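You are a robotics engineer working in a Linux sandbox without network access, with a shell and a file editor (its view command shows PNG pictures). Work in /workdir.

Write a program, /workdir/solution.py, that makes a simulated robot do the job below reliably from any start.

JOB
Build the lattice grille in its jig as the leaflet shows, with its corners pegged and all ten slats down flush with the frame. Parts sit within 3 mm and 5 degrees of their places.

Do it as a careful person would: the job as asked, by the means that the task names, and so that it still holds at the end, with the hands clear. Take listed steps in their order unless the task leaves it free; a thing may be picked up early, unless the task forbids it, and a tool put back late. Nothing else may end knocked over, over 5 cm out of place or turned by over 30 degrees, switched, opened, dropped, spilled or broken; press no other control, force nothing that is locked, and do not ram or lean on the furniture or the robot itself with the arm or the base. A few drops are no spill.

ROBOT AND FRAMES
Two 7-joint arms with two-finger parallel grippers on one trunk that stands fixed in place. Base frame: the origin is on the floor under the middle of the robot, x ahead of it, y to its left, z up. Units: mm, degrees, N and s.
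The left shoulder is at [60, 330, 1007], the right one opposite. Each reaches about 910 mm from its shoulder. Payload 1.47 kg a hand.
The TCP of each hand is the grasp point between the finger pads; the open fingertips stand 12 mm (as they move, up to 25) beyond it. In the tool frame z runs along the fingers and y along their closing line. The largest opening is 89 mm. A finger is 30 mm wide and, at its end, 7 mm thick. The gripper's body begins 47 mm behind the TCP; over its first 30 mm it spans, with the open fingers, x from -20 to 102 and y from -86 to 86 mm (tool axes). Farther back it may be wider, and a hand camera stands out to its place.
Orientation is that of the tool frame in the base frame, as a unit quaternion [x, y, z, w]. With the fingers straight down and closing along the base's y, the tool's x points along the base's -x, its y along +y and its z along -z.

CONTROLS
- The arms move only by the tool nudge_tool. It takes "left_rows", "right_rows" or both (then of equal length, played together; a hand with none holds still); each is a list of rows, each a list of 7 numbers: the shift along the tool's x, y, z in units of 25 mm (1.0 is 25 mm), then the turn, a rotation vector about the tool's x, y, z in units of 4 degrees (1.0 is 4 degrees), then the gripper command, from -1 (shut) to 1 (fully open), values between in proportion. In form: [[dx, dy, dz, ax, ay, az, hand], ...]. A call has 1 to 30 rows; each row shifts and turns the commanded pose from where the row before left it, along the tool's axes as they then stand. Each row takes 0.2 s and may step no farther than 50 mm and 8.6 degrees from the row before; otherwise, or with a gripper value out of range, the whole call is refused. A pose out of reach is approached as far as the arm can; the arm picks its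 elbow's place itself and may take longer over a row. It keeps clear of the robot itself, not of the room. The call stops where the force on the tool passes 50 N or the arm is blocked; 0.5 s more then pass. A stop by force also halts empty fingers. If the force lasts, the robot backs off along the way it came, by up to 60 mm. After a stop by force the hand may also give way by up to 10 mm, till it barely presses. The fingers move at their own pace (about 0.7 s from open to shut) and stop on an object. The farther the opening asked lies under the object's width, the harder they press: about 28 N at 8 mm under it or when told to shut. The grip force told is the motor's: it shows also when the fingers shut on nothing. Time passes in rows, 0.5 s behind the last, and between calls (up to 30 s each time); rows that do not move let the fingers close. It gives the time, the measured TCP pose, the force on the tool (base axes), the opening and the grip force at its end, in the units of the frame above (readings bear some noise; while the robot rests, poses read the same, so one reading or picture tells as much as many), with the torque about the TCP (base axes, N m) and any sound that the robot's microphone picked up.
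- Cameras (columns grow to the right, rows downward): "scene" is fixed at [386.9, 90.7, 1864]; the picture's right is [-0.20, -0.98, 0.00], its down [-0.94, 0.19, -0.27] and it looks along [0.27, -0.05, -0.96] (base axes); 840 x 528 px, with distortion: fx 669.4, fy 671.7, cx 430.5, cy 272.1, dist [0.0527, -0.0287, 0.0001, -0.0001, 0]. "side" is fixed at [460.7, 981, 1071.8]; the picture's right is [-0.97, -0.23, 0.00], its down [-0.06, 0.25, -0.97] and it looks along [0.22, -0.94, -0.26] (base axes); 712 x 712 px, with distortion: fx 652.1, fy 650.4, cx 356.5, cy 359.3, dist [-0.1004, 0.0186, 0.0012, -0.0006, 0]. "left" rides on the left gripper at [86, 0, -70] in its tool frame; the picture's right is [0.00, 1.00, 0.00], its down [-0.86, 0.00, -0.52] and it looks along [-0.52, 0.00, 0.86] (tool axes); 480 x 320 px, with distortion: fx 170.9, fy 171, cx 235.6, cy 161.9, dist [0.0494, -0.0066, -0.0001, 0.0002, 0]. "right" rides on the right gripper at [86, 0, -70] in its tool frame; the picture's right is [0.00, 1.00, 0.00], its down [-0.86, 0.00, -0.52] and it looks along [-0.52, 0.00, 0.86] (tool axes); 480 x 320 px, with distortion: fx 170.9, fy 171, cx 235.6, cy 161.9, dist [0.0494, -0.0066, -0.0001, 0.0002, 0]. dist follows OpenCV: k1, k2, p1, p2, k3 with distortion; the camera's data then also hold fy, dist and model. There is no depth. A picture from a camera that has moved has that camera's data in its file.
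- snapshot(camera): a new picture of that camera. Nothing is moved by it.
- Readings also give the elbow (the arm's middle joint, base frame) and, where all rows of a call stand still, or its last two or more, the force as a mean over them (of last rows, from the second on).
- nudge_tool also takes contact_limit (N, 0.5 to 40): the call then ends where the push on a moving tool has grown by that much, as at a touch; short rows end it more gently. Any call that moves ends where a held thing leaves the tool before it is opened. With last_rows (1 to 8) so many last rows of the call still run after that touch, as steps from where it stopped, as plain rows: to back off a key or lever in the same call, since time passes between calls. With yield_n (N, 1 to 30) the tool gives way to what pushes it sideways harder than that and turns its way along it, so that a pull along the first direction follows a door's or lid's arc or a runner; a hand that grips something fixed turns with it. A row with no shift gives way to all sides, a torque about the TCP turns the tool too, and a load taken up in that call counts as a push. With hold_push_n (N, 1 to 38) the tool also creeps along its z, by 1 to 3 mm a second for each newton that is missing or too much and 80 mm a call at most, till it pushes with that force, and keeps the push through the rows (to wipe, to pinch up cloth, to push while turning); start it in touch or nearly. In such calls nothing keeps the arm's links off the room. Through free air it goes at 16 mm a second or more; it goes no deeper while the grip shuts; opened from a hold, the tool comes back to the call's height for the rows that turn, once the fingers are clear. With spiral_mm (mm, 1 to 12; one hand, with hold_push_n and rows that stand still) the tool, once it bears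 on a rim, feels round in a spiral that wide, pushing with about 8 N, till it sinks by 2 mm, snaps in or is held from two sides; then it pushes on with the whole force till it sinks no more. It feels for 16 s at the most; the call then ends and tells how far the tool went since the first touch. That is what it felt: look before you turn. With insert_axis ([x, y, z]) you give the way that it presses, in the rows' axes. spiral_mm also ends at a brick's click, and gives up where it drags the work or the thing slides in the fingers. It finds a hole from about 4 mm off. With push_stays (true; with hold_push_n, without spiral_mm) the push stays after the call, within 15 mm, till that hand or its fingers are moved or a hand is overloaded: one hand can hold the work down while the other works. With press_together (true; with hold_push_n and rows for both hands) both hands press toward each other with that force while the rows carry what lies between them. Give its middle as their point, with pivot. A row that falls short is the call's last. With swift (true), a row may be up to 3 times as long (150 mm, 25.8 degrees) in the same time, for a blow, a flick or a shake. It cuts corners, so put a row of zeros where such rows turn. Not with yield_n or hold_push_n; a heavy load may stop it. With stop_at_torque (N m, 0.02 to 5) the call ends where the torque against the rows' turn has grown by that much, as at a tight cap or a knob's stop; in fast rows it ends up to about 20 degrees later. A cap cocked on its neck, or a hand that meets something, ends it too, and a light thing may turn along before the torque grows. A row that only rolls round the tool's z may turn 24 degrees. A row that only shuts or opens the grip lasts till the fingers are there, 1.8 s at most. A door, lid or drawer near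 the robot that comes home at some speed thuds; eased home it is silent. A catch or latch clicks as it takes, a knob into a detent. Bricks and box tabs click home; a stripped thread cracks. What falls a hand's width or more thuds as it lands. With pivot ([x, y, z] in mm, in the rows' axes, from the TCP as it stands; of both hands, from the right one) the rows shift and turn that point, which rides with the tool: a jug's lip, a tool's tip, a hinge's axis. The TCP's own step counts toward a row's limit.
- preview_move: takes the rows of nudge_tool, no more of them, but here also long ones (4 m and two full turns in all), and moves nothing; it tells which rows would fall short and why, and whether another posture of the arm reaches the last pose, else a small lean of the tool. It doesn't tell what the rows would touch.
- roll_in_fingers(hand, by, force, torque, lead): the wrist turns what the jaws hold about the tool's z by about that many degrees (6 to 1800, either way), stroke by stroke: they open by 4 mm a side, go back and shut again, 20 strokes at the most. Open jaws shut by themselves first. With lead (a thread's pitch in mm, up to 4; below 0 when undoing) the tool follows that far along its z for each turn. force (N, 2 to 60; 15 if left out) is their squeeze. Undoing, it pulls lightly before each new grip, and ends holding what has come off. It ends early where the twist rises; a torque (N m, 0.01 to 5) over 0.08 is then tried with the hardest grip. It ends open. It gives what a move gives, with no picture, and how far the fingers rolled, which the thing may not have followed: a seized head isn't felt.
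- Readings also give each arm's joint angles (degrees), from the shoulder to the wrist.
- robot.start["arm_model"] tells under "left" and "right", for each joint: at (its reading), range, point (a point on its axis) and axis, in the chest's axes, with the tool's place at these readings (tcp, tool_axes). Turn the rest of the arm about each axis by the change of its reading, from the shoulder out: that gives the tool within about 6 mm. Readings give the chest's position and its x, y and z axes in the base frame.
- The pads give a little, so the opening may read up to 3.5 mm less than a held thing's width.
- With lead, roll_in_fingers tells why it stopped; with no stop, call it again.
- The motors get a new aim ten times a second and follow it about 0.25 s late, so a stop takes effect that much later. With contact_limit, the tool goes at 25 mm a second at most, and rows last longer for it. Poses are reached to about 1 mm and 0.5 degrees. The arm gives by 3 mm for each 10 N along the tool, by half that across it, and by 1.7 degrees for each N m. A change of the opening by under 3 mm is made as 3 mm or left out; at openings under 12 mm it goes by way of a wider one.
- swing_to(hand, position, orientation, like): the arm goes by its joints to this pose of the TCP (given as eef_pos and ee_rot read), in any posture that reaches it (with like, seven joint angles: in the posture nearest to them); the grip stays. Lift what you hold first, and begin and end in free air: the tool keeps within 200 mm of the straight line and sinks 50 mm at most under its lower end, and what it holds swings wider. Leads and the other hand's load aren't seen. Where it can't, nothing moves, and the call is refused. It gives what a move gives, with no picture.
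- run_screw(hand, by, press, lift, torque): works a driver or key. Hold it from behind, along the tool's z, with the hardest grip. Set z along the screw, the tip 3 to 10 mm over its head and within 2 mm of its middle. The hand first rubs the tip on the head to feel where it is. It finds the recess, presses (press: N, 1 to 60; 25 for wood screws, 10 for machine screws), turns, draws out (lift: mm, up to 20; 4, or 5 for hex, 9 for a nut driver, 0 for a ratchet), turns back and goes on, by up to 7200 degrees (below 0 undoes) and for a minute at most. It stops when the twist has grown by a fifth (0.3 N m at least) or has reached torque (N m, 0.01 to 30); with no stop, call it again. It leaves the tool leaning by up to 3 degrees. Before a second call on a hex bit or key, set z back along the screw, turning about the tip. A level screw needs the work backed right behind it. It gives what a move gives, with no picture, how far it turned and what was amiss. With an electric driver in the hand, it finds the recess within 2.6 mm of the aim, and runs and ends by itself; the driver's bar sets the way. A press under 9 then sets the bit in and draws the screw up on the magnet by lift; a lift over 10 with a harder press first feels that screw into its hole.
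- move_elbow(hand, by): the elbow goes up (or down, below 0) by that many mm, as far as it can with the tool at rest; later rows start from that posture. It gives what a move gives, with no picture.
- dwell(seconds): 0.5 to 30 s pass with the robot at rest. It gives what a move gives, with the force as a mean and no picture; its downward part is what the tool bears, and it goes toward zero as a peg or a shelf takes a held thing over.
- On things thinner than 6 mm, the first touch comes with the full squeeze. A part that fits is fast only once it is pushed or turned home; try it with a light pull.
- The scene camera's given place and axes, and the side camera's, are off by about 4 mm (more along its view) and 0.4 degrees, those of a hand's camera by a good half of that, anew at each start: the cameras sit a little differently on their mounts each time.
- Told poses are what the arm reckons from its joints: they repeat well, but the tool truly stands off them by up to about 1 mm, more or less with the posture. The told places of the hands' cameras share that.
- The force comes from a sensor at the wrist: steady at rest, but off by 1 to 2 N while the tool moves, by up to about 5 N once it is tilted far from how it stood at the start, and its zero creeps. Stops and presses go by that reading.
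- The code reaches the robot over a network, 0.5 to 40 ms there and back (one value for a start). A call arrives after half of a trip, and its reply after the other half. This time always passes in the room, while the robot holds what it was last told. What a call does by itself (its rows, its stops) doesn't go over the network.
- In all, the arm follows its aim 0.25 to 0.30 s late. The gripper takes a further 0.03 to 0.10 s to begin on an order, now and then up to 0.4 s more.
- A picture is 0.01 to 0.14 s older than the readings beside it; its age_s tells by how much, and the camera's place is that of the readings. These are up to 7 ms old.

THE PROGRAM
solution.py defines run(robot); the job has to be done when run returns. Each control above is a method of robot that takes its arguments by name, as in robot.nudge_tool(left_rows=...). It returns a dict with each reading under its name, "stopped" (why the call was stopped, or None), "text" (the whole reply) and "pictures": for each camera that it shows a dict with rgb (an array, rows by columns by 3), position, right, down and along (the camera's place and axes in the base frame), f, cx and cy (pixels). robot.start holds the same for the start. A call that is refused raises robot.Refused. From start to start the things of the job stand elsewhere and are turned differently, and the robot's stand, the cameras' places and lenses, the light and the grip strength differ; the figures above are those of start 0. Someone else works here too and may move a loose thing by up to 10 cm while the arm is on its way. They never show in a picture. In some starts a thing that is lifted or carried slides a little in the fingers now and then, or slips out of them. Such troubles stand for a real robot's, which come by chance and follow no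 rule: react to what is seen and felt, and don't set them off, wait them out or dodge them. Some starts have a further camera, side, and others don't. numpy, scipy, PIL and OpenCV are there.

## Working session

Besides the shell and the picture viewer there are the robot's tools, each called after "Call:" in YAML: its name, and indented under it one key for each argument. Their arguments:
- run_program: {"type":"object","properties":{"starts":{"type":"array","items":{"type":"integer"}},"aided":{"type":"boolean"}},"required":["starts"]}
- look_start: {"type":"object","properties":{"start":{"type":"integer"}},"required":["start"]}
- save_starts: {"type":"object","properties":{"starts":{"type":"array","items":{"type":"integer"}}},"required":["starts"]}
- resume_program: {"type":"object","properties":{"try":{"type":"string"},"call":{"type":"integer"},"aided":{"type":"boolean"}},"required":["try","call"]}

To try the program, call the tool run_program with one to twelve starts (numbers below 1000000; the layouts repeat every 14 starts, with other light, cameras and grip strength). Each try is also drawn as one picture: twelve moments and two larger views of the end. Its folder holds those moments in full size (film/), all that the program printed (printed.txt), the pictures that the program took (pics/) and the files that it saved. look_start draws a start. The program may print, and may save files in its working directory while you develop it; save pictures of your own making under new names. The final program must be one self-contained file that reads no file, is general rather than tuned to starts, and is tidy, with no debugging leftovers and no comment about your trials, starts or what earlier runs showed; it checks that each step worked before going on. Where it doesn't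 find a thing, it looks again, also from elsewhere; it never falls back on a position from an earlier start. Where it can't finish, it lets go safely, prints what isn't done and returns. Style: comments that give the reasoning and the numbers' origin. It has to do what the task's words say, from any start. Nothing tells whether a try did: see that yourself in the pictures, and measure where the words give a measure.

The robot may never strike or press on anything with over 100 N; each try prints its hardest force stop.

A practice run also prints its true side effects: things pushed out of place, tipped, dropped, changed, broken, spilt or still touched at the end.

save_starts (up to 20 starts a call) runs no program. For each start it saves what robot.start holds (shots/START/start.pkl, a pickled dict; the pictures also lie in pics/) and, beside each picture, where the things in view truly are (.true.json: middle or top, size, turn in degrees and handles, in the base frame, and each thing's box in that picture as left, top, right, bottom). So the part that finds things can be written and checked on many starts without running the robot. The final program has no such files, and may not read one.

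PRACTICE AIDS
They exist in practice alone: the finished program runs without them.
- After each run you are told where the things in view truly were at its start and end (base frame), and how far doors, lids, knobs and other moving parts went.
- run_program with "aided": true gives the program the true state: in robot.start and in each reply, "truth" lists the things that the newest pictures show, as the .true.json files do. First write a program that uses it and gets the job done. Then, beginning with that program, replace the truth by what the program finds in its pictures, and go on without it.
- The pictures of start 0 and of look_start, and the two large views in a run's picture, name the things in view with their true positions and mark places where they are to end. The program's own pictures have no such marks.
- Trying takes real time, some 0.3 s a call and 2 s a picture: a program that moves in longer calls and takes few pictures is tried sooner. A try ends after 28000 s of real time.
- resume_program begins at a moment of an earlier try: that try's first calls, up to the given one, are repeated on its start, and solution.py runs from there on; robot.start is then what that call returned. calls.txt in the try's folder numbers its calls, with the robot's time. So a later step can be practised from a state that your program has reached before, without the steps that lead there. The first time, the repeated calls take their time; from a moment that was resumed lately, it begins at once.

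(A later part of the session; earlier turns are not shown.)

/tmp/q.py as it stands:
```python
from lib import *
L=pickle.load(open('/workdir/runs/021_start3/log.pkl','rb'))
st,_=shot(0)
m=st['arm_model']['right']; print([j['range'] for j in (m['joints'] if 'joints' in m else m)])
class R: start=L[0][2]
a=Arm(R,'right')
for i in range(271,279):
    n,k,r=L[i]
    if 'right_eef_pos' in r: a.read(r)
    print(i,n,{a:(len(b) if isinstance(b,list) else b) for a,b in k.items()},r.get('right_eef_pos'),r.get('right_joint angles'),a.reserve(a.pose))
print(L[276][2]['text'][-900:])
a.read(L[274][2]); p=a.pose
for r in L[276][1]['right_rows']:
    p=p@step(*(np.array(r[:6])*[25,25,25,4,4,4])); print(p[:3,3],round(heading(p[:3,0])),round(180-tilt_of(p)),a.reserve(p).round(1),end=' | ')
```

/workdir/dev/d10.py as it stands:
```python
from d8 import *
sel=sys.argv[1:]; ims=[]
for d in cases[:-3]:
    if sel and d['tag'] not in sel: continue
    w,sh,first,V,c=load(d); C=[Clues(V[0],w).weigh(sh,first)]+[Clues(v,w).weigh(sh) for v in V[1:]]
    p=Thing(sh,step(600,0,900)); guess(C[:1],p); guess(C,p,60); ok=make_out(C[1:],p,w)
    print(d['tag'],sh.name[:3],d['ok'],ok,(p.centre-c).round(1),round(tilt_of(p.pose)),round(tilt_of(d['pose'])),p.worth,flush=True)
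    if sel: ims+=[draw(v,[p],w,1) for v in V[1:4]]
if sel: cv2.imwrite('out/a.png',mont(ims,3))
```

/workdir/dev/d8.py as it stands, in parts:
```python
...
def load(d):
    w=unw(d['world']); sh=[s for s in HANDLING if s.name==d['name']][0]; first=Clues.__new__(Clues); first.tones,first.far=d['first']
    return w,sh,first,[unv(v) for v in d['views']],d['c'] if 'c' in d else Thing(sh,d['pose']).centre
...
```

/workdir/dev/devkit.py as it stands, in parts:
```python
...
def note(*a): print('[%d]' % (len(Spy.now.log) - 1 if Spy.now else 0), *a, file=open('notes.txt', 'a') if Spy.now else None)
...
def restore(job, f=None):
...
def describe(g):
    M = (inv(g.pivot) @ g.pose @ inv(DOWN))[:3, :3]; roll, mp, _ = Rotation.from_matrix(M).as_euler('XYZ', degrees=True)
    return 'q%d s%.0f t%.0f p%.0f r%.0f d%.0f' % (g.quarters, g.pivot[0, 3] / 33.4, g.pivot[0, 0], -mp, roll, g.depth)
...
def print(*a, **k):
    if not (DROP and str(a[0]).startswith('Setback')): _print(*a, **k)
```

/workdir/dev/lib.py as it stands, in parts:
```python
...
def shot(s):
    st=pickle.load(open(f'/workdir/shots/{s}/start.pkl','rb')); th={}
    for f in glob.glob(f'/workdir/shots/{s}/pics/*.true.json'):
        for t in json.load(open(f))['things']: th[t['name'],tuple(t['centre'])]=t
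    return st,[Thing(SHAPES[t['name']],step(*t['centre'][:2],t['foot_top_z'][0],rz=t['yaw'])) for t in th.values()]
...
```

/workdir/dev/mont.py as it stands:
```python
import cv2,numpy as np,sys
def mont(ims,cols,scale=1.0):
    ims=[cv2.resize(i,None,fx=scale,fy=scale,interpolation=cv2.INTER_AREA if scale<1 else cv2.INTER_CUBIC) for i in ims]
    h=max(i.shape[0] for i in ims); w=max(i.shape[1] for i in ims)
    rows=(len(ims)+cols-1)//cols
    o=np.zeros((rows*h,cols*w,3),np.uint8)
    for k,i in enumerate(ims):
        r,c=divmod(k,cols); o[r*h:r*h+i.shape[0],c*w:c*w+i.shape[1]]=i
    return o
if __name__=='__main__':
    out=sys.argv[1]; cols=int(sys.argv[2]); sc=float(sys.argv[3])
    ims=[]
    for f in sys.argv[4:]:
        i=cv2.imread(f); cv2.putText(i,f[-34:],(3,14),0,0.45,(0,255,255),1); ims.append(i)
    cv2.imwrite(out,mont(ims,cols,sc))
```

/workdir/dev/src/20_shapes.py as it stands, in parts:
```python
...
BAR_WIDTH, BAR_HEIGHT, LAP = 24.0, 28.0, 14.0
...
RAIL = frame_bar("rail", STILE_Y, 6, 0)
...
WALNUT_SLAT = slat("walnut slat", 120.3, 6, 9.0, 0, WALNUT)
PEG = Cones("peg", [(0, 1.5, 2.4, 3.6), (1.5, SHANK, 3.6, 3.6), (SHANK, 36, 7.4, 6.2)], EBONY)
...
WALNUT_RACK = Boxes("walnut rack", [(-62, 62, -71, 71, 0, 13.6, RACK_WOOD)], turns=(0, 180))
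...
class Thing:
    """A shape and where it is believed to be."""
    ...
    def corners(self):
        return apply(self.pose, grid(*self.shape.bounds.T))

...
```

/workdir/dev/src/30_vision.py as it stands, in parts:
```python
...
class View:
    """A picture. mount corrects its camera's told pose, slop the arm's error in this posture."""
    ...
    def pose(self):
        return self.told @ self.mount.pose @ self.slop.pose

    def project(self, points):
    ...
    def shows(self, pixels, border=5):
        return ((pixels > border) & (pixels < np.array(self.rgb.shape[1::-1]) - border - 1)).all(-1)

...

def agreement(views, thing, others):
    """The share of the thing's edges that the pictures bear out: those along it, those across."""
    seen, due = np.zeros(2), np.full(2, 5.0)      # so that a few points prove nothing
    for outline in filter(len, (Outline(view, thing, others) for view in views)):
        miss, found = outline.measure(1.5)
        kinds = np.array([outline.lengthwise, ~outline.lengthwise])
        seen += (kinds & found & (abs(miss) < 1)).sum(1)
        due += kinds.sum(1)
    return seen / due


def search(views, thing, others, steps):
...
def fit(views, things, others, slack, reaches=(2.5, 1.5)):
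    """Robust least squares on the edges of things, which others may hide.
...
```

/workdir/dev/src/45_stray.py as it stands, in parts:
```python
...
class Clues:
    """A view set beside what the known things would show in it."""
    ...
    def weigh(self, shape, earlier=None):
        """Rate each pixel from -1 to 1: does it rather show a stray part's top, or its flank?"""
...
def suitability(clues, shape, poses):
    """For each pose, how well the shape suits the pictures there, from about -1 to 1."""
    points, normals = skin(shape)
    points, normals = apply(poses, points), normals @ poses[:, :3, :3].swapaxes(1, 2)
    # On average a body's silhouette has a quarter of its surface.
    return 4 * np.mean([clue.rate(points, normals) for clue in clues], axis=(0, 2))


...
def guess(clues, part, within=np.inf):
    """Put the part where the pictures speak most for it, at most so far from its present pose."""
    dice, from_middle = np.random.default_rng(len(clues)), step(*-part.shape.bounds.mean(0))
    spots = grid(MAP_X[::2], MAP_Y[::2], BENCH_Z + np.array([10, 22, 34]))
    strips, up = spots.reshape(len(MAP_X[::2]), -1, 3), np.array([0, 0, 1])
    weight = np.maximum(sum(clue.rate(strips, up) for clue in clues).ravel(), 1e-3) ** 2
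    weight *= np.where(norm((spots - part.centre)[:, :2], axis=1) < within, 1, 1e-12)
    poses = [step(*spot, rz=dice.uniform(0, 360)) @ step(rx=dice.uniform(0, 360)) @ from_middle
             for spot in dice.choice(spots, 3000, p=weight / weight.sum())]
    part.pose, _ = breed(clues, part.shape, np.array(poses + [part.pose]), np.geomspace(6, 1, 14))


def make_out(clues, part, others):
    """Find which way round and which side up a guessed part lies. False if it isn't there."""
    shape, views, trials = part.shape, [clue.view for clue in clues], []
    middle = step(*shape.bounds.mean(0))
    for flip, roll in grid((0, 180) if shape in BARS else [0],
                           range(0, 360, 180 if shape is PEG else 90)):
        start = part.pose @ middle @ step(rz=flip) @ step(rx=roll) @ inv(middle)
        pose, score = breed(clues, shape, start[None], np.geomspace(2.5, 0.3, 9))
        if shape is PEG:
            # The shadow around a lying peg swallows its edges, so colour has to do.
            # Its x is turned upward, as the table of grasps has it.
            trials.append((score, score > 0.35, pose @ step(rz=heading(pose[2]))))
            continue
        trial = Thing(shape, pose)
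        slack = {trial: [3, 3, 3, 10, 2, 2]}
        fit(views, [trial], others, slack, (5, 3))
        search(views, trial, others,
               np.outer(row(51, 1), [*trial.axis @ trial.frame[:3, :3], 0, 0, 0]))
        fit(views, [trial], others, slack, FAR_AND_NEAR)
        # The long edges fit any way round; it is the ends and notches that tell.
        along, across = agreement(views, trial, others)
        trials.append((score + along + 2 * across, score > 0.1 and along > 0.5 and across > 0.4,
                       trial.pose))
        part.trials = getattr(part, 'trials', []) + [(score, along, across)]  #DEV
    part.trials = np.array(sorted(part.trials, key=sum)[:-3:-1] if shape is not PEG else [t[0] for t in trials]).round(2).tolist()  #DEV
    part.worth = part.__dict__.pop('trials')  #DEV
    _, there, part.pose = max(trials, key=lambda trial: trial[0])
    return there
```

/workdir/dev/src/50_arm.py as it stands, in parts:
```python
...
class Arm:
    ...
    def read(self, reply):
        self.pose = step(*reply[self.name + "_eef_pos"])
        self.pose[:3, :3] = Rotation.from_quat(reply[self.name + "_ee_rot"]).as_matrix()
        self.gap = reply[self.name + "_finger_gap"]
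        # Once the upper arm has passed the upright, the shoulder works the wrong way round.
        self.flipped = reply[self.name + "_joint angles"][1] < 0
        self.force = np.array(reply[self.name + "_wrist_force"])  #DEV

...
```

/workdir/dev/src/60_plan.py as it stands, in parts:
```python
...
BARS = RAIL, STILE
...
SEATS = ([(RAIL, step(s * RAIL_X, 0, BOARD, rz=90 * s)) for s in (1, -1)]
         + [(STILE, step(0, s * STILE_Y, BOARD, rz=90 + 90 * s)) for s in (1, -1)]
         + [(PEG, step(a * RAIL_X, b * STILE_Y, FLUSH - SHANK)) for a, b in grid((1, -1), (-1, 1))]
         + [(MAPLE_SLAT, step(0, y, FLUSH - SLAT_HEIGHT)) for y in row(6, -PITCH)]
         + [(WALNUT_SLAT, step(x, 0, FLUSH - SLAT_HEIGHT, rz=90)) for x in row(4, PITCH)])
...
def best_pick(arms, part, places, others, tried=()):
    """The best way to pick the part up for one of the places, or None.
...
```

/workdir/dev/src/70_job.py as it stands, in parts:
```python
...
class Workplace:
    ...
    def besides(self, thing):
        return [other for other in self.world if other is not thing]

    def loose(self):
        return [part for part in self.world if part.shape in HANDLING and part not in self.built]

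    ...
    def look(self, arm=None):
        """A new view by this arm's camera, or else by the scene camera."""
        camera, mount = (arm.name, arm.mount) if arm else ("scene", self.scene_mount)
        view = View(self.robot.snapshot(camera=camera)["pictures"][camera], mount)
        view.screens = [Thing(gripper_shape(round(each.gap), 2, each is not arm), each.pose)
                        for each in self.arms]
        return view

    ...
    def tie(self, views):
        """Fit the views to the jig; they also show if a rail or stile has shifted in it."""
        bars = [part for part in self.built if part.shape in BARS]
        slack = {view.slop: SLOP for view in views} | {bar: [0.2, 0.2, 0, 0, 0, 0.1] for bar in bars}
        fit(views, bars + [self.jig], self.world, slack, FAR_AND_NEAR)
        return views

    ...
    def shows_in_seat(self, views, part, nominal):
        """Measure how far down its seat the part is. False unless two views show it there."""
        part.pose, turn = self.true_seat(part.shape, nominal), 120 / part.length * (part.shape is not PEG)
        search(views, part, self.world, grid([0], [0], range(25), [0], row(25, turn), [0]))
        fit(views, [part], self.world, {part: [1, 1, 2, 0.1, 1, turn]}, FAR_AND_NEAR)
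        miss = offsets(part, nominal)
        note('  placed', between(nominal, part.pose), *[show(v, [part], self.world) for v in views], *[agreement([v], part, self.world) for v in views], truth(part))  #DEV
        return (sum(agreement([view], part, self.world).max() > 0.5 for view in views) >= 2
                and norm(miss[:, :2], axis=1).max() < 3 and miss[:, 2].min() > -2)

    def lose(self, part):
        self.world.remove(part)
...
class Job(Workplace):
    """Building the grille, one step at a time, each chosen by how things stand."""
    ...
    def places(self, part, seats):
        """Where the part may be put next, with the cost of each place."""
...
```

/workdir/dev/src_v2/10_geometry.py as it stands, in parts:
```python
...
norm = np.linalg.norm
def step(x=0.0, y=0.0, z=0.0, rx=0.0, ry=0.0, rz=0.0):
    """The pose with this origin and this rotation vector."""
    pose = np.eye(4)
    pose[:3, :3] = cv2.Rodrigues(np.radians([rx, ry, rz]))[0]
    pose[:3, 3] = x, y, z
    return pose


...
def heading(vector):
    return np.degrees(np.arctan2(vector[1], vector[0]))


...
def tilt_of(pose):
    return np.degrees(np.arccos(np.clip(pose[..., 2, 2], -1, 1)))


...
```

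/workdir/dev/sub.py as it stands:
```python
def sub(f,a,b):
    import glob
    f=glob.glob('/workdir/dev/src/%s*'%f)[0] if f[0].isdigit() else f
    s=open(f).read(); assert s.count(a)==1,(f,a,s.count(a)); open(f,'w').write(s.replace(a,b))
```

View /workdir/dev/out/a.png

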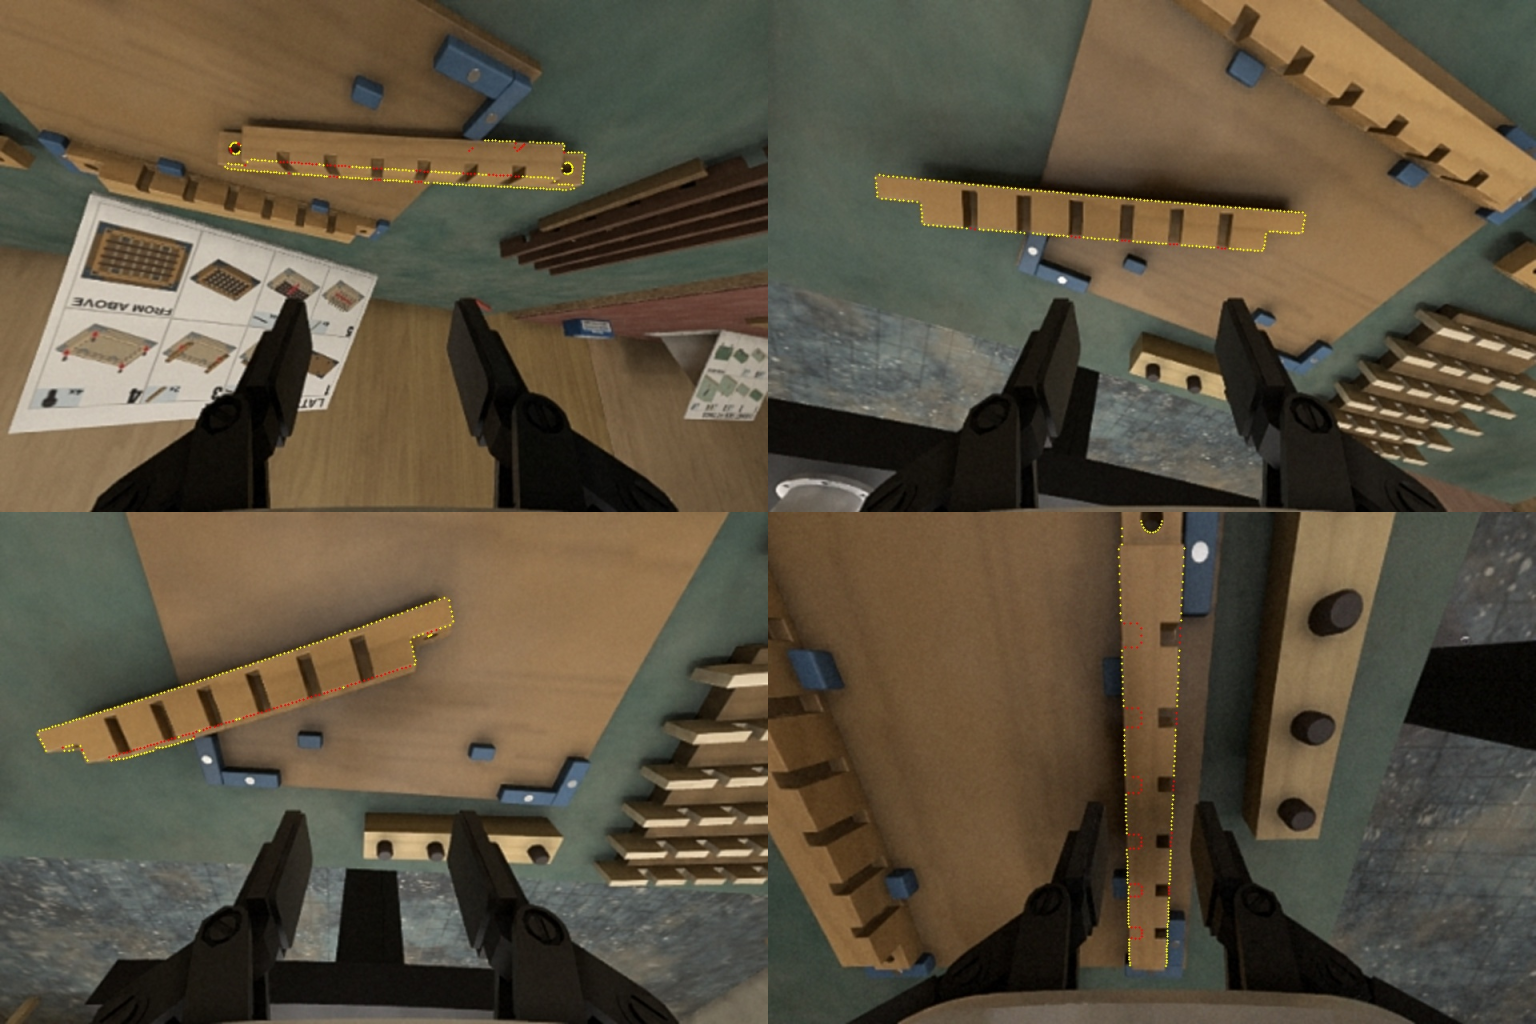

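```bash
cd /workdir/dev; cat sub.py q.py; grep -n 'push\|GAVE' ../runs/025_start10/notes.txt | cut -c1-120 | sed -n '1,45p'; grep -n '^\[6[4-9][0-9]\]\|^\[7[0-7][0-9]\]' ../runs/025_start11/notes.txt | cut -c1-200 | head -30
```

```text
def sub(f,a,b):
    import glob
    f=glob.glob('/workdir/dev/src/%s*'%f)[0] if f[0].isdigit() else f
    s=open(f).read(); assert s.count(a)==1,(f,a,s.count(a)); open(f,'w').write(s.replace(a,b))
from lib import *
import time
exec(open('devkit.py').read())
class R: start=shot(0)[0]
for a in Job(R).arms: print([a.reserve(a.leaning(np.array([x,20+12*a.side,766]),0)).round(1) for x in (677,687,700)])
for f in ('024_start4/cp289','024_start4/cp355','024_start9/cp856','024_start9/cp578','022_start2/cp245'):
  job=Job(R); restore(job,f'/workdir/runs/{f}.pkl'); part=[p for p in job.world if p in job.strays and p.shape is PEG and tilt_of(p.pose)>30][0]; others=job.besides(part)
  t0=time.process_time(); k=best_pick(job.arms,part,job.places(part,[job.holes[-1]]),others); t1=time.process_time(); p=None if k else best_push(job.arms,part,job.places(part,[job.holes[-1]]),others); print(part.centre,k and (describe(k.grasp),k.grasp.opening),p and p.shift,round(t1-t0),round(time.process_time()-t1),flush=True)
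519:[1274] GAVE UP ON ONE the next maple slat keeps going wrong
716:[1794] GAVE UP ON ONE the next maple slat keeps going wrong
969:[2378] GAVE UP ON ONE the next maple slat keeps going wrong
1018:[2478] push left [ 0.26 15.    0.  ] lean 10 10
1025:[2501] push left [-49.96   1.98   0.  ] lean 24 24
1031:[2524] push left [ 0.32 15.    0.  ] lean 8 8
1120:[2779] push left [ 2.02 14.86  0.  ] lean 0 0
1126:[2801] push left [ 2.03 14.86  0.  ] lean 0 0
1149:[2876] GAVE UP ON ONE the next maple slat keeps going wrong
1301:[3307] GAVE UP ON ONE a maple slat is lost and nowhere in sight
1354:[3447] GAVE UP ON ONE a maple slat lies where no hand can get at it
1657:[4025] GAVE UP ON ONE a walnut slat lies where no hand can get at it
1738:[4281] push left [-27.85  21.19   0.  ] lean 12 12
1743:[4302] push left [-14.92 -20.06   0.  ] lean 0 0
1748:[4323] push left [ 8.93 12.05  0.  ] lean 0 0
1753:[4344] push left [-40.28  29.62   0.  ] lean 4 4
1758:[4365] push left [-40.5   29.32   0.  ] lean 0 0
1763:[4387] push left [-28.41  20.44   0.  ] lean 0 0
1768:[4408] push left [ -8.67 -12.24   0.  ] lean 0 0
1774:[4429] push left [12.23 -8.68  0.  ] lean 0 0
1777:[4437] GAVE UP ON ONE the next walnut slat keeps going wrong
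1788:[4459] push left [-14.48 -20.38   0.  ] lean 0 0
1793:[4480] push left [ 8.64 12.26  0.  ] lean 0 0
1798:[4502] push left [ -8.62 -12.28   0.  ] lean 0 0
1803:[4523] push left [ 8.58 12.3   0.  ] lean 0 0
1809:[4545] push left [ -8.61 -12.29   0.  ] lean 0 0
1814:[4566] push left [ 8.53 12.34  0.  ] lean 0 0
1819:[4588] push left [ -8.5  -12.36   0.  ] lean 0 0
1824:[4609] push left [ 8.4  12.43  0.  ] lean 0 0
1829:[4630] push left [ -8.36 -12.46   0.  ] lean 0 0
1834:[4651] push left [ 8.29 12.5   0.  ] lean 0 0
1839:[4672] push left [ -8.35 -12.46   0.  ] lean 0 0
1844:[4693] push left [ 8.27 12.51  0.  ] lean 0 0
1849:[4714] push left [ -8.24 -12.54   0.  ] lean 0 0
1854:[4735] push left [ 8.17 12.58  0.  ] lean 0 0
1859:[4756] GAVE UP ON ONE the next walnut slat keeps going wrong
199:[642]   placed [-0.55  0.14  0.41 -0.01  0.13 -0.  ] #123 28/1.00/0.24 #124 29/0.86/0.16 [0.55 0.81] [0.59 0.68] true[ 0.43  0.52 -0.48] y-122 t0
200:[642] == checkpoint 642 built 7
201:[642] pick left q0 s0 t1 p20 r0 d10 1.0
202:[646] sight peg [ 0.09 -1.08  0.    0.    0.    4.68] #125 24/1.00/0.07 [0.   0.83] true[-0.05  1.12 -0.27] y-90 t0
203:[649] sight peg [-0.02  0.05 -0.12  0.    0.   32.49] #126 22/1.00/0.30 [0.29 0.8 ] true[-0.01  1.08 -0.15] y-90 t0
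204:[651]   gap 14.7 [-0.1 -0.6  0.6]
205:[652] seat peg left tilt 0.0
206:[652]    TEST DROP peg 12 14
207:[654] TROUBLE the peg has slipped out of the fingers
208:[654] == checkpoint 654 built 7
209:[670] locate peg False [ 604.2  -120.7   745.43] yaw 14 tilt 172 [0.0, 0.0] #127 16/0.00/9.00 #128 - #129 - #130 - true[38.8  15.7  25.57] y-122 t0
210:[680] locate peg False [845.96 -75.08 754.83] yaw -4 tilt 160 [-0.05, -0.12] #131 1/0.00/9.00 #132 12/0.00/9.00 #133 - #134 34/0.00/9.00 true[-202.96  -29.92   16.17] y-122 t0
211:[691] locate peg False [625.94 152.32 761.26] yaw -54 tilt 43 [-0.03, -0.02] #135 17/0.12/0.97 #136 5/0.00/1.19 #137 - #138 - true[162.06  -7.32  33.74] y-168 t0
212:[702] locate peg False [1116.82 -545.11  736.89] yaw -51 tilt 98 [-0.12, -0.13] #139 - #140 23/0.00/9.00 #141 26/0.19/0.96 #142 18/0.00/9.00 true[-473.82  440.11   34.11] y-122 t0
213:[711] locate peg False [1106.1  -543.42  775.63] yaw 175 tilt 41 [-0.07, -0.06] #143 - #144 24/0.00/9.00 #145 - #146 22/0.00/9.00 true[-463.1   438.42   -4.63] y-122 t0
214:[730] locate peg False [464.71 528.47 762.53] yaw -116 tilt 85 [0.34, 0.34] #147 - #148 73/0.00/9.00 #149 72/0.00/1.14 #150 82/0.00/9.00 true[ 323.29 -383.47   32.47] y-168 t0
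215:[741] locate peg False [470.96 603.81 759.65] yaw -21 tilt 109 [0.25, 0.22] #151 - #152 81/0.07/1.00 #153 72/0.00/9.00 #154 74/0.00/9.00 true[ 317.04 -458.81   35.35] y-168 t0
216:[752] locate peg False [477.88 547.46 741.67] yaw -96 tilt 136 [-0.07, -0.09] #155 - #156 30/0.00/9.00 #157 8/0.00/9.00 #158 53/0.11/0.88 true[ 310.12 -402.46   53.33] y-168 t0
217:[763] locate peg False [461.37 604.24 740.83] yaw 100 tilt 41 [-0.07, -0.0] #159 - #160 42/0.00/9.00 #161 24/0.08/0.40 #162 27/0.00/1.39 true[ 326.63 -459.24   54.17] y-168 t0
218:[774] locate peg False [497.9 747.  768.2] yaw 106 tilt 117 [0.29, 0.29] #163 - #164 12/0.00/9.00 #165 82/0.00/9.00 #166 - true[ 290.1 -602.    26.8] y-168 t0
219:[774] TROUBLE a peg is lost and nowhere in sight
220:[774] GAVE UP ON ONE a peg is lost and nowhere in sight
221:[774] == checkpoint 774 built 8
222:[774] pick right q0 s0 t1 p30 r0 d13 2.0
223:[778] sight maple slat [-0.    0.44 -0.05  0.    0.    0.01] #167 153/0.93/0.11 [0.96 0.46] true[ 0.86  1.1  -0.21] y-94 t0
```

```bash
cd /workdir/dev; cat lib.py; cat d8.py | head -40; cat > /tmp/a.py <<'E'
import sys; sys.path.insert(0,'/workdir/dev')
from lib import *
import pickle
exec(open('devkit.py').read())
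L=pickle.load(open('/workdir/runs/025_start11/log.pkl','rb'))
class R: start=L[0][2]
job=Job(R); restore(job,'/workdir/runs/025_start11/cp654.pkl')
ims=[]
for i in range(654,725):
    if L[i][0]=='snapshot':
        c=L[i][1]['camera']; v=View(L[i][2]['pictures'][c],{'scene':job.scene_mount,'left':job.arms[0].mount,'right':job.arms[1].mount}[c])
        p=v.project(np.array([[839,240,747.]]))[0]; print(i,c,p,v.pose[:3,3])
        if v.shows(p) :
            im=cv2.getRectSubPix(v.rgb[...,::-1].astype(np.uint8),(80,80),tuple(p)); im=cv2.resize(im,None,fx=4,fy=4,interpolation=cv2.INTER_CUBIC); cv2.putText(im,'%d %s'%(i,c),(3,20),0,.6,(255,255,255),2); ims.append(im)
from mont import mont
cv2.imwrite('out/a.png',mont(ims,4))
E
timeout 300 python /tmp/a.py
```

```text
"""dev: load the sources as one namespace"""
import glob,pickle,json,sys,os
for _f in sorted(glob.glob('/workdir/dev/src/[1-9]*.py')): exec(compile(open(_f).read(),_f,'exec'))
from mont import mont
np.set_printoptions(precision=2,suppress=True,linewidth=170)
SHAPES={'long frame rail':RAIL,'short frame stile':STILE,'maple slat':MAPLE_SLAT,'walnut slat':WALNUT_SLAT,'corner peg':PEG}
def shot(s):
    st=pickle.load(open(f'/workdir/shots/{s}/start.pkl','rb')); th={}
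    for f in glob.glob(f'/workdir/shots/{s}/pics/*.true.json'):
        for t in json.load(open(f))['things']: th[t['name'],tuple(t['centre'])]=t
    return st,[Thing(SHAPES[t['name']],step(*t['centre'][:2],t['foot_top_z'][0],rz=t['yaw'])) for t in th.values()]
def draw(view,things,others,sc=2):
    im=cv2.resize(view.rgb[...,::-1].astype(np.uint8),None,fx=sc,fy=sc,interpolation=cv2.INTER_CUBIC)
    for t in things:
        o=Outline(view,t,others)
        if len(o):
            m,f=o.measure(1.5)
            for p,ok in zip(o.pixels,f&(abs(m)<1)): cv2.circle(im,tuple(((p+.5)*sc-.5).round().astype(int).tolist()),1,(0,255,255) if ok else (0,0,255),-1)
    return im
_SH = {s.name: s for s in (RAIL, STILE, PEG, MAPLE_SLAT, WALNUT_SLAT, JIG, BENCH, PEG_BLOCK, MAPLE_RACK, WALNUT_RACK)}
@functools.cache
def _keep(): return pickle.load(open('/workdir/dev/keep.pkl','rb'))
def unv(d):
    v=View.__new__(View); v.rgb=d['rgb'].astype(np.float32); v.matrix=d['matrix']; v.distortion=d['distortion']; v.told=d['pose']; v.mount=Offset(); v.slop=Offset()
    v.screens=[Thing(Boxes('gripper',b),p) for b,p in d['screens']]; return v
def unw(w): return [Thing(_SH[a],p) for a,p in w]
def kept(n):
    d=_keep()[n]; w=unw(d['world']); return unv(d['view']),w[d['k']],w
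# scene-only guesses on the collected cases
from lib import *
import time
cases=pickle.load(open('out/cases.pkl','rb'))
for f,c in (('020_start2_1',(818,-278,754)),('020_start3_1',(842,-274,754)),('020_start3_2',(720,-244,758))):
    d=pickle.load(open(f'out/case_{f}.pkl','rb')); cases.append(dict(tag=f,views=[d['view']],world=d['world'],name=d['name'],first=d['first'],c=np.array(c)))
def load(d):
    w=unw(d['world']); sh=[s for s in HANDLING if s.name==d['name']][0]; first=Clues.__new__(Clues); first.tones,first.far=d['first']
    return w,sh,first,[unv(v) for v in d['views']],d['c'] if 'c' in d else Thing(sh,d['pose']).centre
if __name__=='__main__':
  for d in cases:
    w,sh,first,V,c=load(d); C=[Clues(V[0],w).weigh(sh,first)]; line='%s %s'%(d['tag'],sh.name[:3]); t0=time.process_time()
    for k in range(3):
        p=Thing(sh,step(600,0,900)); guess(C,p); line+=' | %3.0f mm %.2f'%(norm(p.centre-c),suitability(C,sh,p.pose[None])[0])
        C[0].doubt(p)
    print(line,'%.1fs'%((time.process_time()-t0)/3),flush=True)
658 scene [279.07 264.38] [ 285.99  224.92 1994.86]
662 right [203.47 166.42] [ 673.91 -153.44  882.55]
666 right [ 538.48 -257.92] [641.91  44.26 896.54]
670 right [192.03 152.91] [ 735.56 -122.52  894.36]
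673 right [277.95 193.34] [ 791.99 -220.37  881.85]
677 right [ 2.26e+09 -6.27e+09] [764.48 -73.84 896.85]
680 right [163.55 148.09] [852.68 -82.87 955.37]
685 left [181.72 155.19] [722.13  11.22 906.03]
688 left [1312.92 -759.34] [628.24 171.51 895.97]
691 left [ 547.18 -359.88] [702.85 201.65 883.34]
696 right [-179.45  462.19] [ 816.9  -770.7   984.83]
699 right [-1.27e+09 -3.24e+09] [ 808.5  -490.16  939.39]
702 right [-7.59e+08 -4.84e+09] [ 812.43 -412.79  895.33]
705 right [-221.43  222.65] [ 846.37 -681.02  988.91]
708 right [ 5.07e+09 -1.23e+10] [ 808.55 -461.3   882.53]
711 right [-460.1  -381.73] [ 818.94 -414.12  982.98]
715 left [228.28  54.72] [ 609.88  252.69 1136.53]
719 right [15.94 17.29] [ 612.11 -256.18 1137.91]
724 left [171.16 199.72] [382.15 572.5  899.77]
```

View /workdir/dev/out/a.png

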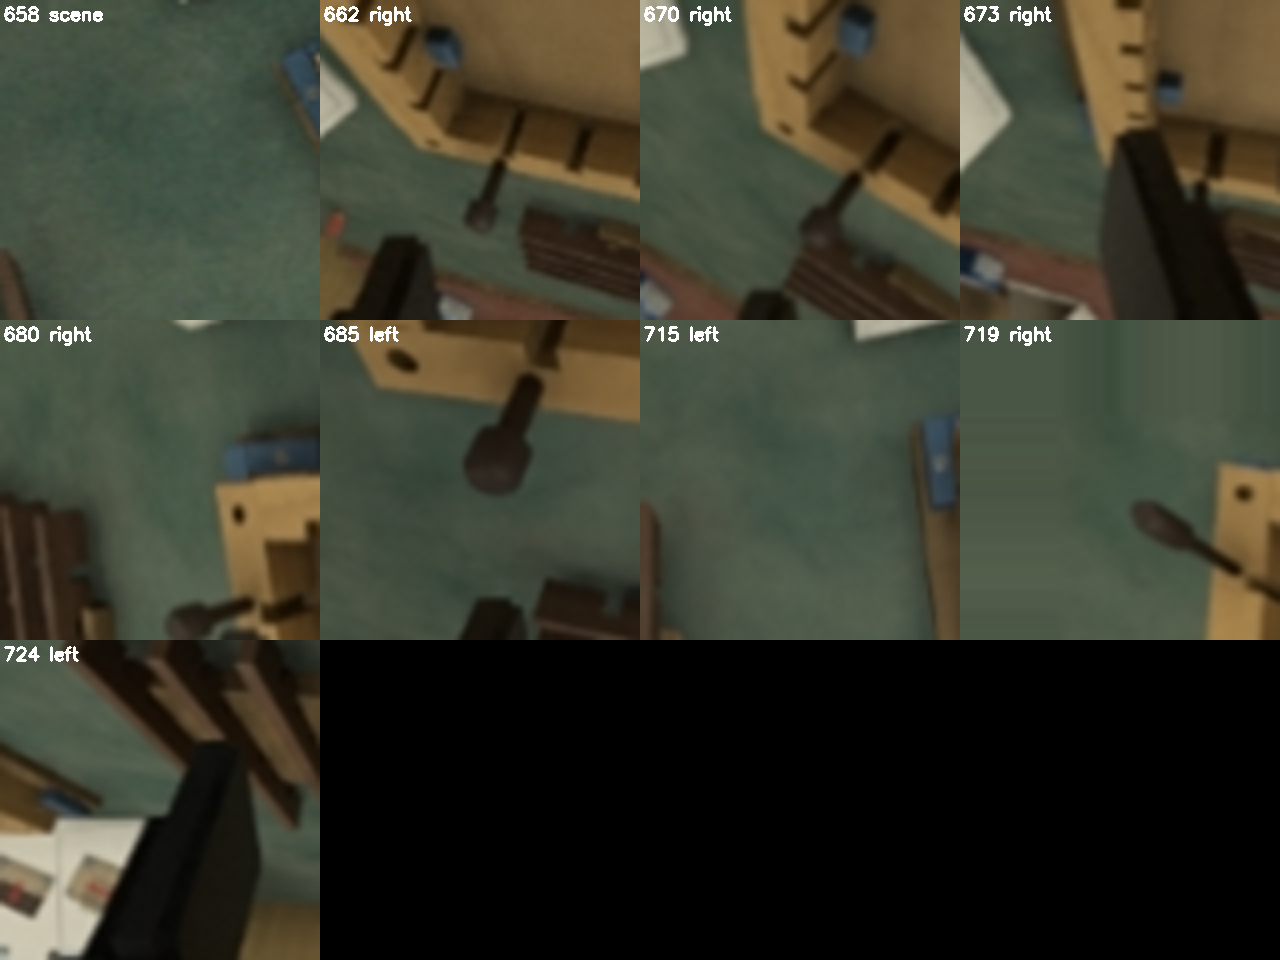

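```bash
cd /workdir/dev; cat > /tmp/e.py <<'E'
import sys; sys.path.insert(0,'/workdir/dev')
from sub import sub
sub('30','''def agreement(views, thing, others):
    """The share of the thing's edges that the pictures bear out: those along it, those across."""
    seen, due = np.zeros(2), np.full(2, 5.0)      # so that a few points prove nothing
    for outline''','''def tally(views, thing, others):
    """How many edge points the pictures bear out, and of how many: along the thing, and across."""
    seen, due = np.zeros((2, 2))
    for outline''')
sub('30','''    return seen / due

''','''    return seen, due


def agreement(views, thing, others):
    """The share of the thing's edges that the pictures bear out: those along it, those across."""
    seen, due = tally(views, thing, others)
    return seen / (due + 5)      # so that a few points prove nothing


def is_reversed(views, part, others):
    """Whether it is a rail or stile whose notches rather show on its other side."""
    def evidence(turn):
        # A count and not a share, or notches that the model has out of sight would cost nothing.
        seen, due = tally(views, Thing(part.shape, part.pose @ step(rz=turn)),
                          [other for other in others if other is not part])
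        return (2 * seen - due).sum()

    part.shape in BARS and note('   way round', evidence(0), evidence(180))  #DEV
    return part.shape in BARS and evidence(180) > evidence(0)

''')
sub('45','''    _, there, part.pose = max(trials, key=lambda trial: trial[0])
''','''    _, there, part.pose = max(trials, key=lambda trial: trial[0])
    if is_reversed(views, part, others):
        part.pose = part.pose @ step(rz=180)
        fit(views, [part], others, {part: [3, 3, 3, 10, 2, 2]})
''')
sub('45','np.array([10, 22, 34]))','np.array([10, 22, 34, 50]))')
sub('70','''                and norm(miss[:, :2], axis=1).max() < 3 and miss[:, 2].min() > -2)
''','''                and norm(miss[:, :2], axis=1).max() < 3 and miss[:, 2].min() > -2
                and not is_reversed(views, part, self.world))
''')
E
python /tmp/e.py; cat > off.py <<'E'
"""offline: a job restored from a checkpoint, and the views of the log"""
from lib import *
import time
exec(open('/workdir/dev/devkit.py').read())
def opened(run,cp,log=True):
    L=pickle.load(open(f'/workdir/runs/{run}/log.pkl','rb')) if log else None
    class R: start=L[0][2] if log else shot(0)[0]
    job=Job(R); restore(job,f'/workdir/runs/{run}/cp{cp}.pkl'); return job,L
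def views(job,L,a,b):
    out=[]
    for i in range(b+1):
        n,k,r=L[i]
        if 'left_eef_pos' in r:
            if i>a-8: [arm.read(r) for arm in job.arms]
        elif i>=a and n=='snapshot':
            class S: snapshot=staticmethod(lambda camera: r)
            job.robot=S; out.append(job.look({'scene':None,'left':job.arms[0],'right':job.arms[1]}[k['camera']]))
    return out
E
cat > /tmp/a.py <<'E'
import sys; sys.path.insert(0,'/workdir/dev')
from off import *
job,L=opened('025_start10',114); V=views(job,L,114,129); p=job.lost[0]
C=[Clues(V[0],job.world).weigh(RAIL,job.first_sight)]+[Clues(v,job.world).weigh(RAIL) for v in V[1:]]
guess(C[:1]*2,p); guess(C,p,60); print(make_out(C[1:],p,job.world),p.centre,heading(p.axis),tilt_of(p.pose),agreement(V[1:],p,job.world)); del L
job,L=opened('025_start11',654); V=views(job,L,654,720); p=job.lost[0]; print(p.centre)
C=[Clues(V[0],job.world).weigh(PEG,job.first_sight)]+[Clues(v,job.world).weigh(PEG) for v in V[1:]]
true=step(788,145,777)[None]; print([suitability([c],PEG,true).round(2)[0] for c in C])
for n in 1,4,7,10:
    t=time.time(); guess(C[:1]+C[:n],p); print(n,p.centre,tilt_of(p.pose),suitability(C[:1]+C[:n],PEG,np.r_[p.pose[None],true]),time.time()-t)
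guess(C[:1]*2+C[-2:],p); print(p.centre)
pp=V[0].project(np.array([[788,145,795.]]))[0]
cv2.imwrite('out/a.png',np.hstack([cv2.resize(cv2.getRectSubPix(x,(120,120),tuple(pp+[30,20])),None,fx=5,fy=5,interpolation=cv2.INTER_NEAREST) for x in (V[0].rgb[...,::-1].astype(np.uint8),np.dstack([C[0].odds*127+128,C[0].odds[...,:1]*0+128]).astype(np.uint8))]))
E
timeout 500 python /tmp/a.py
```

```text
Traceback (most recent call last):
  File "/tmp/a.py", line 5, in <module>
    guess(C[:1]*2,p); guess(C,p,60); print(make_out(C[1:],p,job.world),p.centre,heading(p.axis),tilt_of(p.pose),agreement(V[1:],p,job.world)); del L
                                           ~~~~~~~~^^^^^^^^^^^^^^^^^^^
  File "/workdir/dev/src/45_stray.py", line 150, in make_out
    if is_reversed(views, part, others):
       ~~~~~~~~~~~^^^^^^^^^^^^^^^^^^^^^
  File "/workdir/dev/src/30_vision.py", line 199, in is_reversed
    part.shape in BARS and note('   way round', evidence(0), evidence(180))  #DEV
                           ^^^^
NameError: name 'note' is not defined. Did you mean: 'None'?
```

View /workdir/dev/out/a.png

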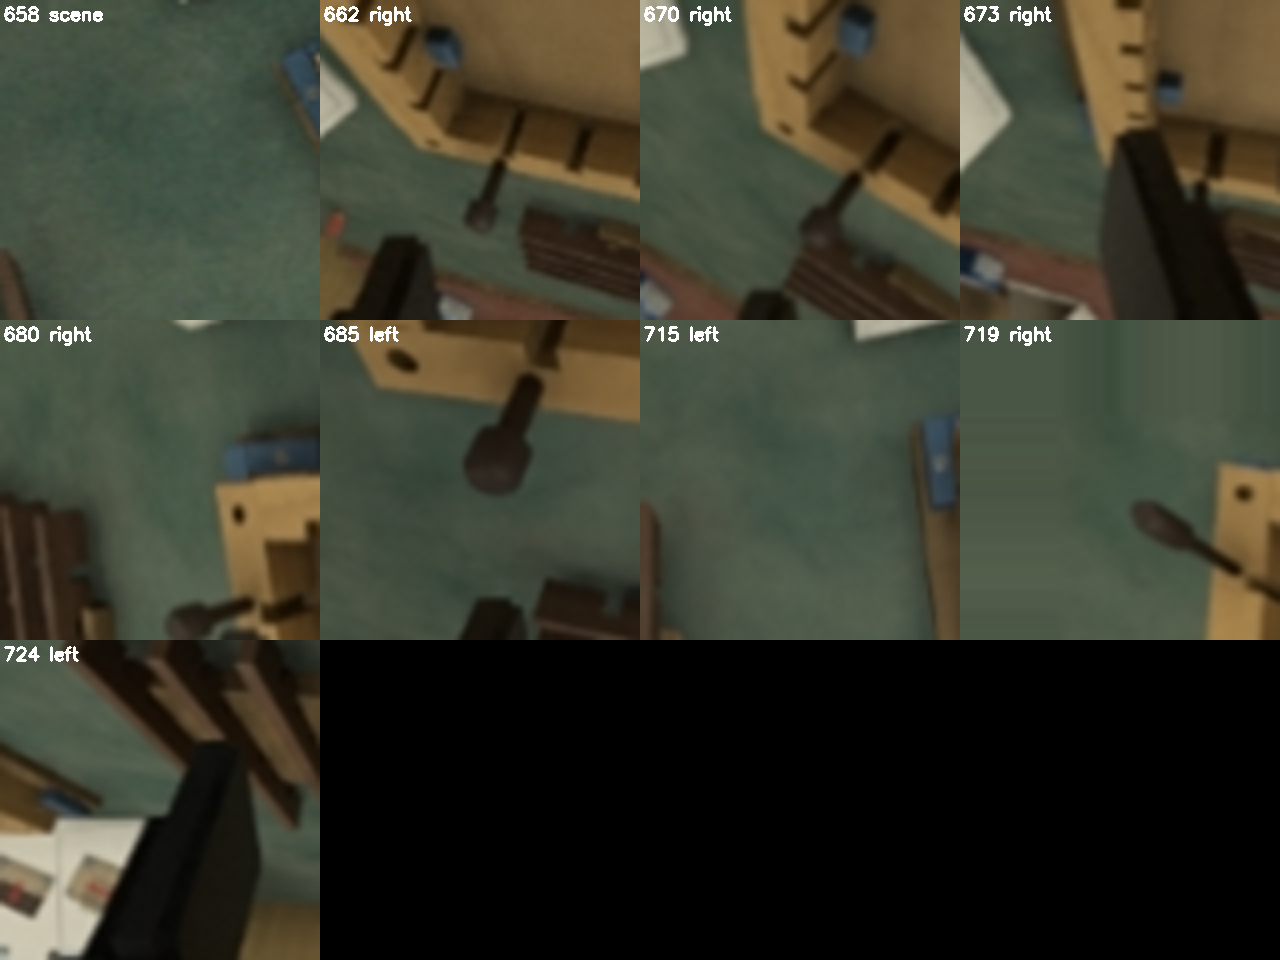

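```bash
cd /workdir/dev; echo "def note(*a): print(*a)" >> lib.py; timeout 500 python /tmp/a.py
```

```text
   way round 450.0 406.0
True [693.59 125.18 764.28] 111.29045221547086 68.99471641695266 [0.78 0.82]
[826.78 145.25 833.53]
[np.float64(0.01), np.float64(0.35), np.float64(0.0), np.float64(0.41), np.float64(-0.33), np.float64(0.0), np.float64(0.03), np.float64(0.53), np.float64(0.0), np.float64(0.44), np.float64(0.0), np.float64(0.0), np.float64(0.0), np.float64(0.0), np.float64(0.0), np.float64(0.0), np.float64(-0.03), np.float64(0.31)]
1 [796.01 143.84 788.6 ] 27.072357222609757 [0.32 0.01] 0.5046045780181885
4 [788.95 145.36 795.02] 4.972362109513856 [0.24 0.15] 1.0962345600128174
7 [788.95 145.36 795.02] 4.972362109513856 [0.09 0.06] 1.6757919788360596
10 [788.72 146.37 795.79] 6.947637477848688 [0.17 0.13] 2.4782657623291016
[790.9  144.79 794.63]
```

```bash
cd /workdir/dev; cat > /tmp/e.py <<'E'
import sys; sys.path.insert(0,'/workdir/dev')
from sub import sub
sub('20','''    boxes = [(-shoulder, shoulder, -w, 4, 0, BAR_HEIGHT, OAK),
             (-shoulder, shoulder, 4, w, 0, floor, SHADED_OAK)]
''','''    boxes = [(-shoulder, shoulder, 4, 4, floor, BAR_HEIGHT, SHADED_OAK),    # the notches' backs
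             (-shoulder, shoulder, 4, w, floor, floor, SHADED_OAK),         # and their floors
             (-shoulder, shoulder, -w, 4, 0, BAR_HEIGHT, OAK),
             (-shoulder, shoulder, 4, w, 0, floor, OAK)]
''')
sub('45','shape.colours[0]','shape.colours[-1]')
E
python /tmp/e.py; cat > /tmp/a.py <<'E'
import sys; sys.path.insert(0,'/workdir/dev')
from off import *
job,L=opened('025_start10',114); V=views(job,L,114,129); p=job.lost[0]
C=[Clues(V[0],job.world).weigh(RAIL,job.first_sight)]+[Clues(v,job.world).weigh(RAIL) for v in V[1:]]
guess(C[:1]*2,p); guess(C,p,60); print(make_out(C[1:],p,job.world),p.centre,heading(p.axis),tilt_of(p.pose),agreement(V[1:],p,job.world),p.worth)
for cp,a in (102,101),(175,174),(206,205):
    restore(job,f'/workdir/runs/025_start10/cp{cp}.pkl'); V=views(job,L,a,cp); job.built={k:v for k,v in job.built.items() if k in job.world}; job.tie(V)
    for p in job.built: print(cp,p.shape.name,p.centre,is_reversed(V,p,job.world),agreement(V,p,job.world))
E
timeout 500 python /tmp/a.py; timeout 500 python d10.py 2>&1 | grep -v 'peg\|wal\|map' | cut -c1-150
```

```text
   way round 450.0 745.0
True [693.55 125.25 764.44] -68.71712746329621 68.62504583200129 [0.86 0.97] [[0.4, 0.78, 0.81], [0.54, 0.6, 0.22]]
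   way round 371.0 176.0
102 rail [826.33  18.42 762.92] False [0.92 0.89]
   way round 185.0 51.0
175 rail [826.23  18.45 762.92] False [0.95 0.91]
   way round 224.0 404.0
175 rail [642.92  19.31 762.92] True [0.85 0.49]
   way round 285.0 153.0
206 stile [734.78 144.1  762.92] False [0.91 0.86]
   way round 280.0 168.0
206 rail [826.35  18.35 762.92] False [0.98 0.88]
   way round 63.0 75.0
206 rail [642.86  19.36 762.92] True [0.93 0.2 ]
   way round 939.0 591.0
019_start7.0 rai False True [-2.6 -2.4  3.7] 93 94 [[0.48, 0.9, 0.95], [0.48, 0.83, 0.89]]
   way round 621.0 279.0
019_start7.1 rai False True [-0.5  5.   3.5] 93 168 [[0.43, 0.97, 0.71], [0.32, 0.8, 0.13]]
   way round 791.0 539.0
019_start7.2 sti True True [0. 0. 0.] 5 5 [[0.51, 0.98, 0.96], [0.65, 0.88, 0.63]]
   way round 584.0 349.0
019_start8.0 rai True True [-0.  0. -0.] 28 28 [[0.52, 0.84, 0.94], [0.49, 0.4, 0.5]]
   way round 348.0 60.0
019_start8.1 rai False False [ 22.6 -10.4   1.7] 85 12 [[0.69, 0.81, 0.26], [0.46, 0.83, 0.24]]
   way round 648.0 383.0
019_start8.2 sti True True [0. 0. 0.] 0 0 [[0.82, 0.96, 0.91], [0.83, 0.85, 0.6]]
```

```bash
cd /workdir/dev; grep 'checkpoint' ../runs/025_start10/notes.txt | awk '{print $4}' | tr '\n' ' ' | tail -c 400; sed -n '1735,1738p;1800,1803p' ../runs/025_start10/notes.txt | cut -c1-160; cat > /tmp/b.py <<'E'
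import sys; sys.path.insert(0,'/workdir/dev')
from off import *
for cp in 4281,4523:
    job,_=opened('025_start10',cp,False)
    for p in job.world:
        if p.shape in (WALNUT_SLAT,WALNUT_RACK): print(p.shape.name,p.centre,heading(p.axis).round(),tilt_of(p.pose).round(),p in job.strays,p in job.built)
    part=[p for p in job.loose() if p in job.strays][0]; seats=[job.jig.pose@SEATS[-2][1]]
    for others in job.besides(part),[job.bench]:
        k=best_pick(job.arms,part,job.places(part,seats),others); print(k and describe(k.grasp), part.corners()[:,2].min(), job.bench.pose[2,3])
E
timeout 500 python /tmp/b.py
```

```text
3079 3090 3103 3196 3307 3431 3447 3447 3458 3471 3566 3581 3591 3605 3705 3719 3802 3817 3903 3926 4012 4025 4025 4036 4050 4116 4139 4149 4201 4216 4257 4268 4281 4289 4302 4310 4323 4331 4344 4352 4365 4373 4387 4395 4408 4416 4429 4437 4437 4446 4459 4467 4480 4489 4502 4510 4523 4531 4545 4553 4566 4575 4588 4596 4609 4617 4630 4638 4651 4659 4672 4680 4693 4701 4714 4722 4735 4743 4756 4756 [4268] == checkpoint 4268 built 19
[4281] locate walnut slat True [713.1  259.71 743.56] yaw -37 tilt 90 [[1.09, 0.98, 0.96], [1.09, 0.98, 0.96]] #1356 145/0.95/0.37 #1357 234/0.97/0.19 #1358 246
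[4281] == checkpoint 4281 built 19
[4281] push left [-27.85  21.19   0.  ] lean 12 12
[4510] == checkpoint 4510 built 21
[4523] locate walnut slat True [562.18 313.1  743.48] yaw -35 tilt 89 [[1.02, 0.98, 0.92], [1.01, 0.98, 0.92]] #1413 145/0.74/0.73 #1414 236/0.95/0.17 #1415 250
[4523] == checkpoint 4523 built 21
[4523] push left [ 8.58 12.3   0.  ] lean 0 0
walnut rack [690.68 410.08 746.92] 171.0 0.0 False False
walnut slat [681.28 353.86 758.12] 171.0 0.0 False False
walnut slat [732.28  35.03 784.62] -90.0 127.0 True True
walnut slat [747.75  34.68 771.59] -90.0 4.0 True False
walnut slat [713.1  259.71 743.56] -37.0 90.0 True False
None 754.7350388177219 740.1166666666667
q0 s0 t1 p30 r0 d12 754.7350388177219 740.1166666666667
walnut rack [690.68 410.08 746.92] 171.0 0.0 False False
walnut slat [732.28  35.03 784.62] -90.0 127.0 True True
walnut slat [747.75  34.68 771.59] -90.0 4.0 True True
walnut slat [562.18 313.1  743.48] -35.0 89.0 True False
None 739.066853290727 740.1166666666667
None 739.066853290727 740.1166666666667
```

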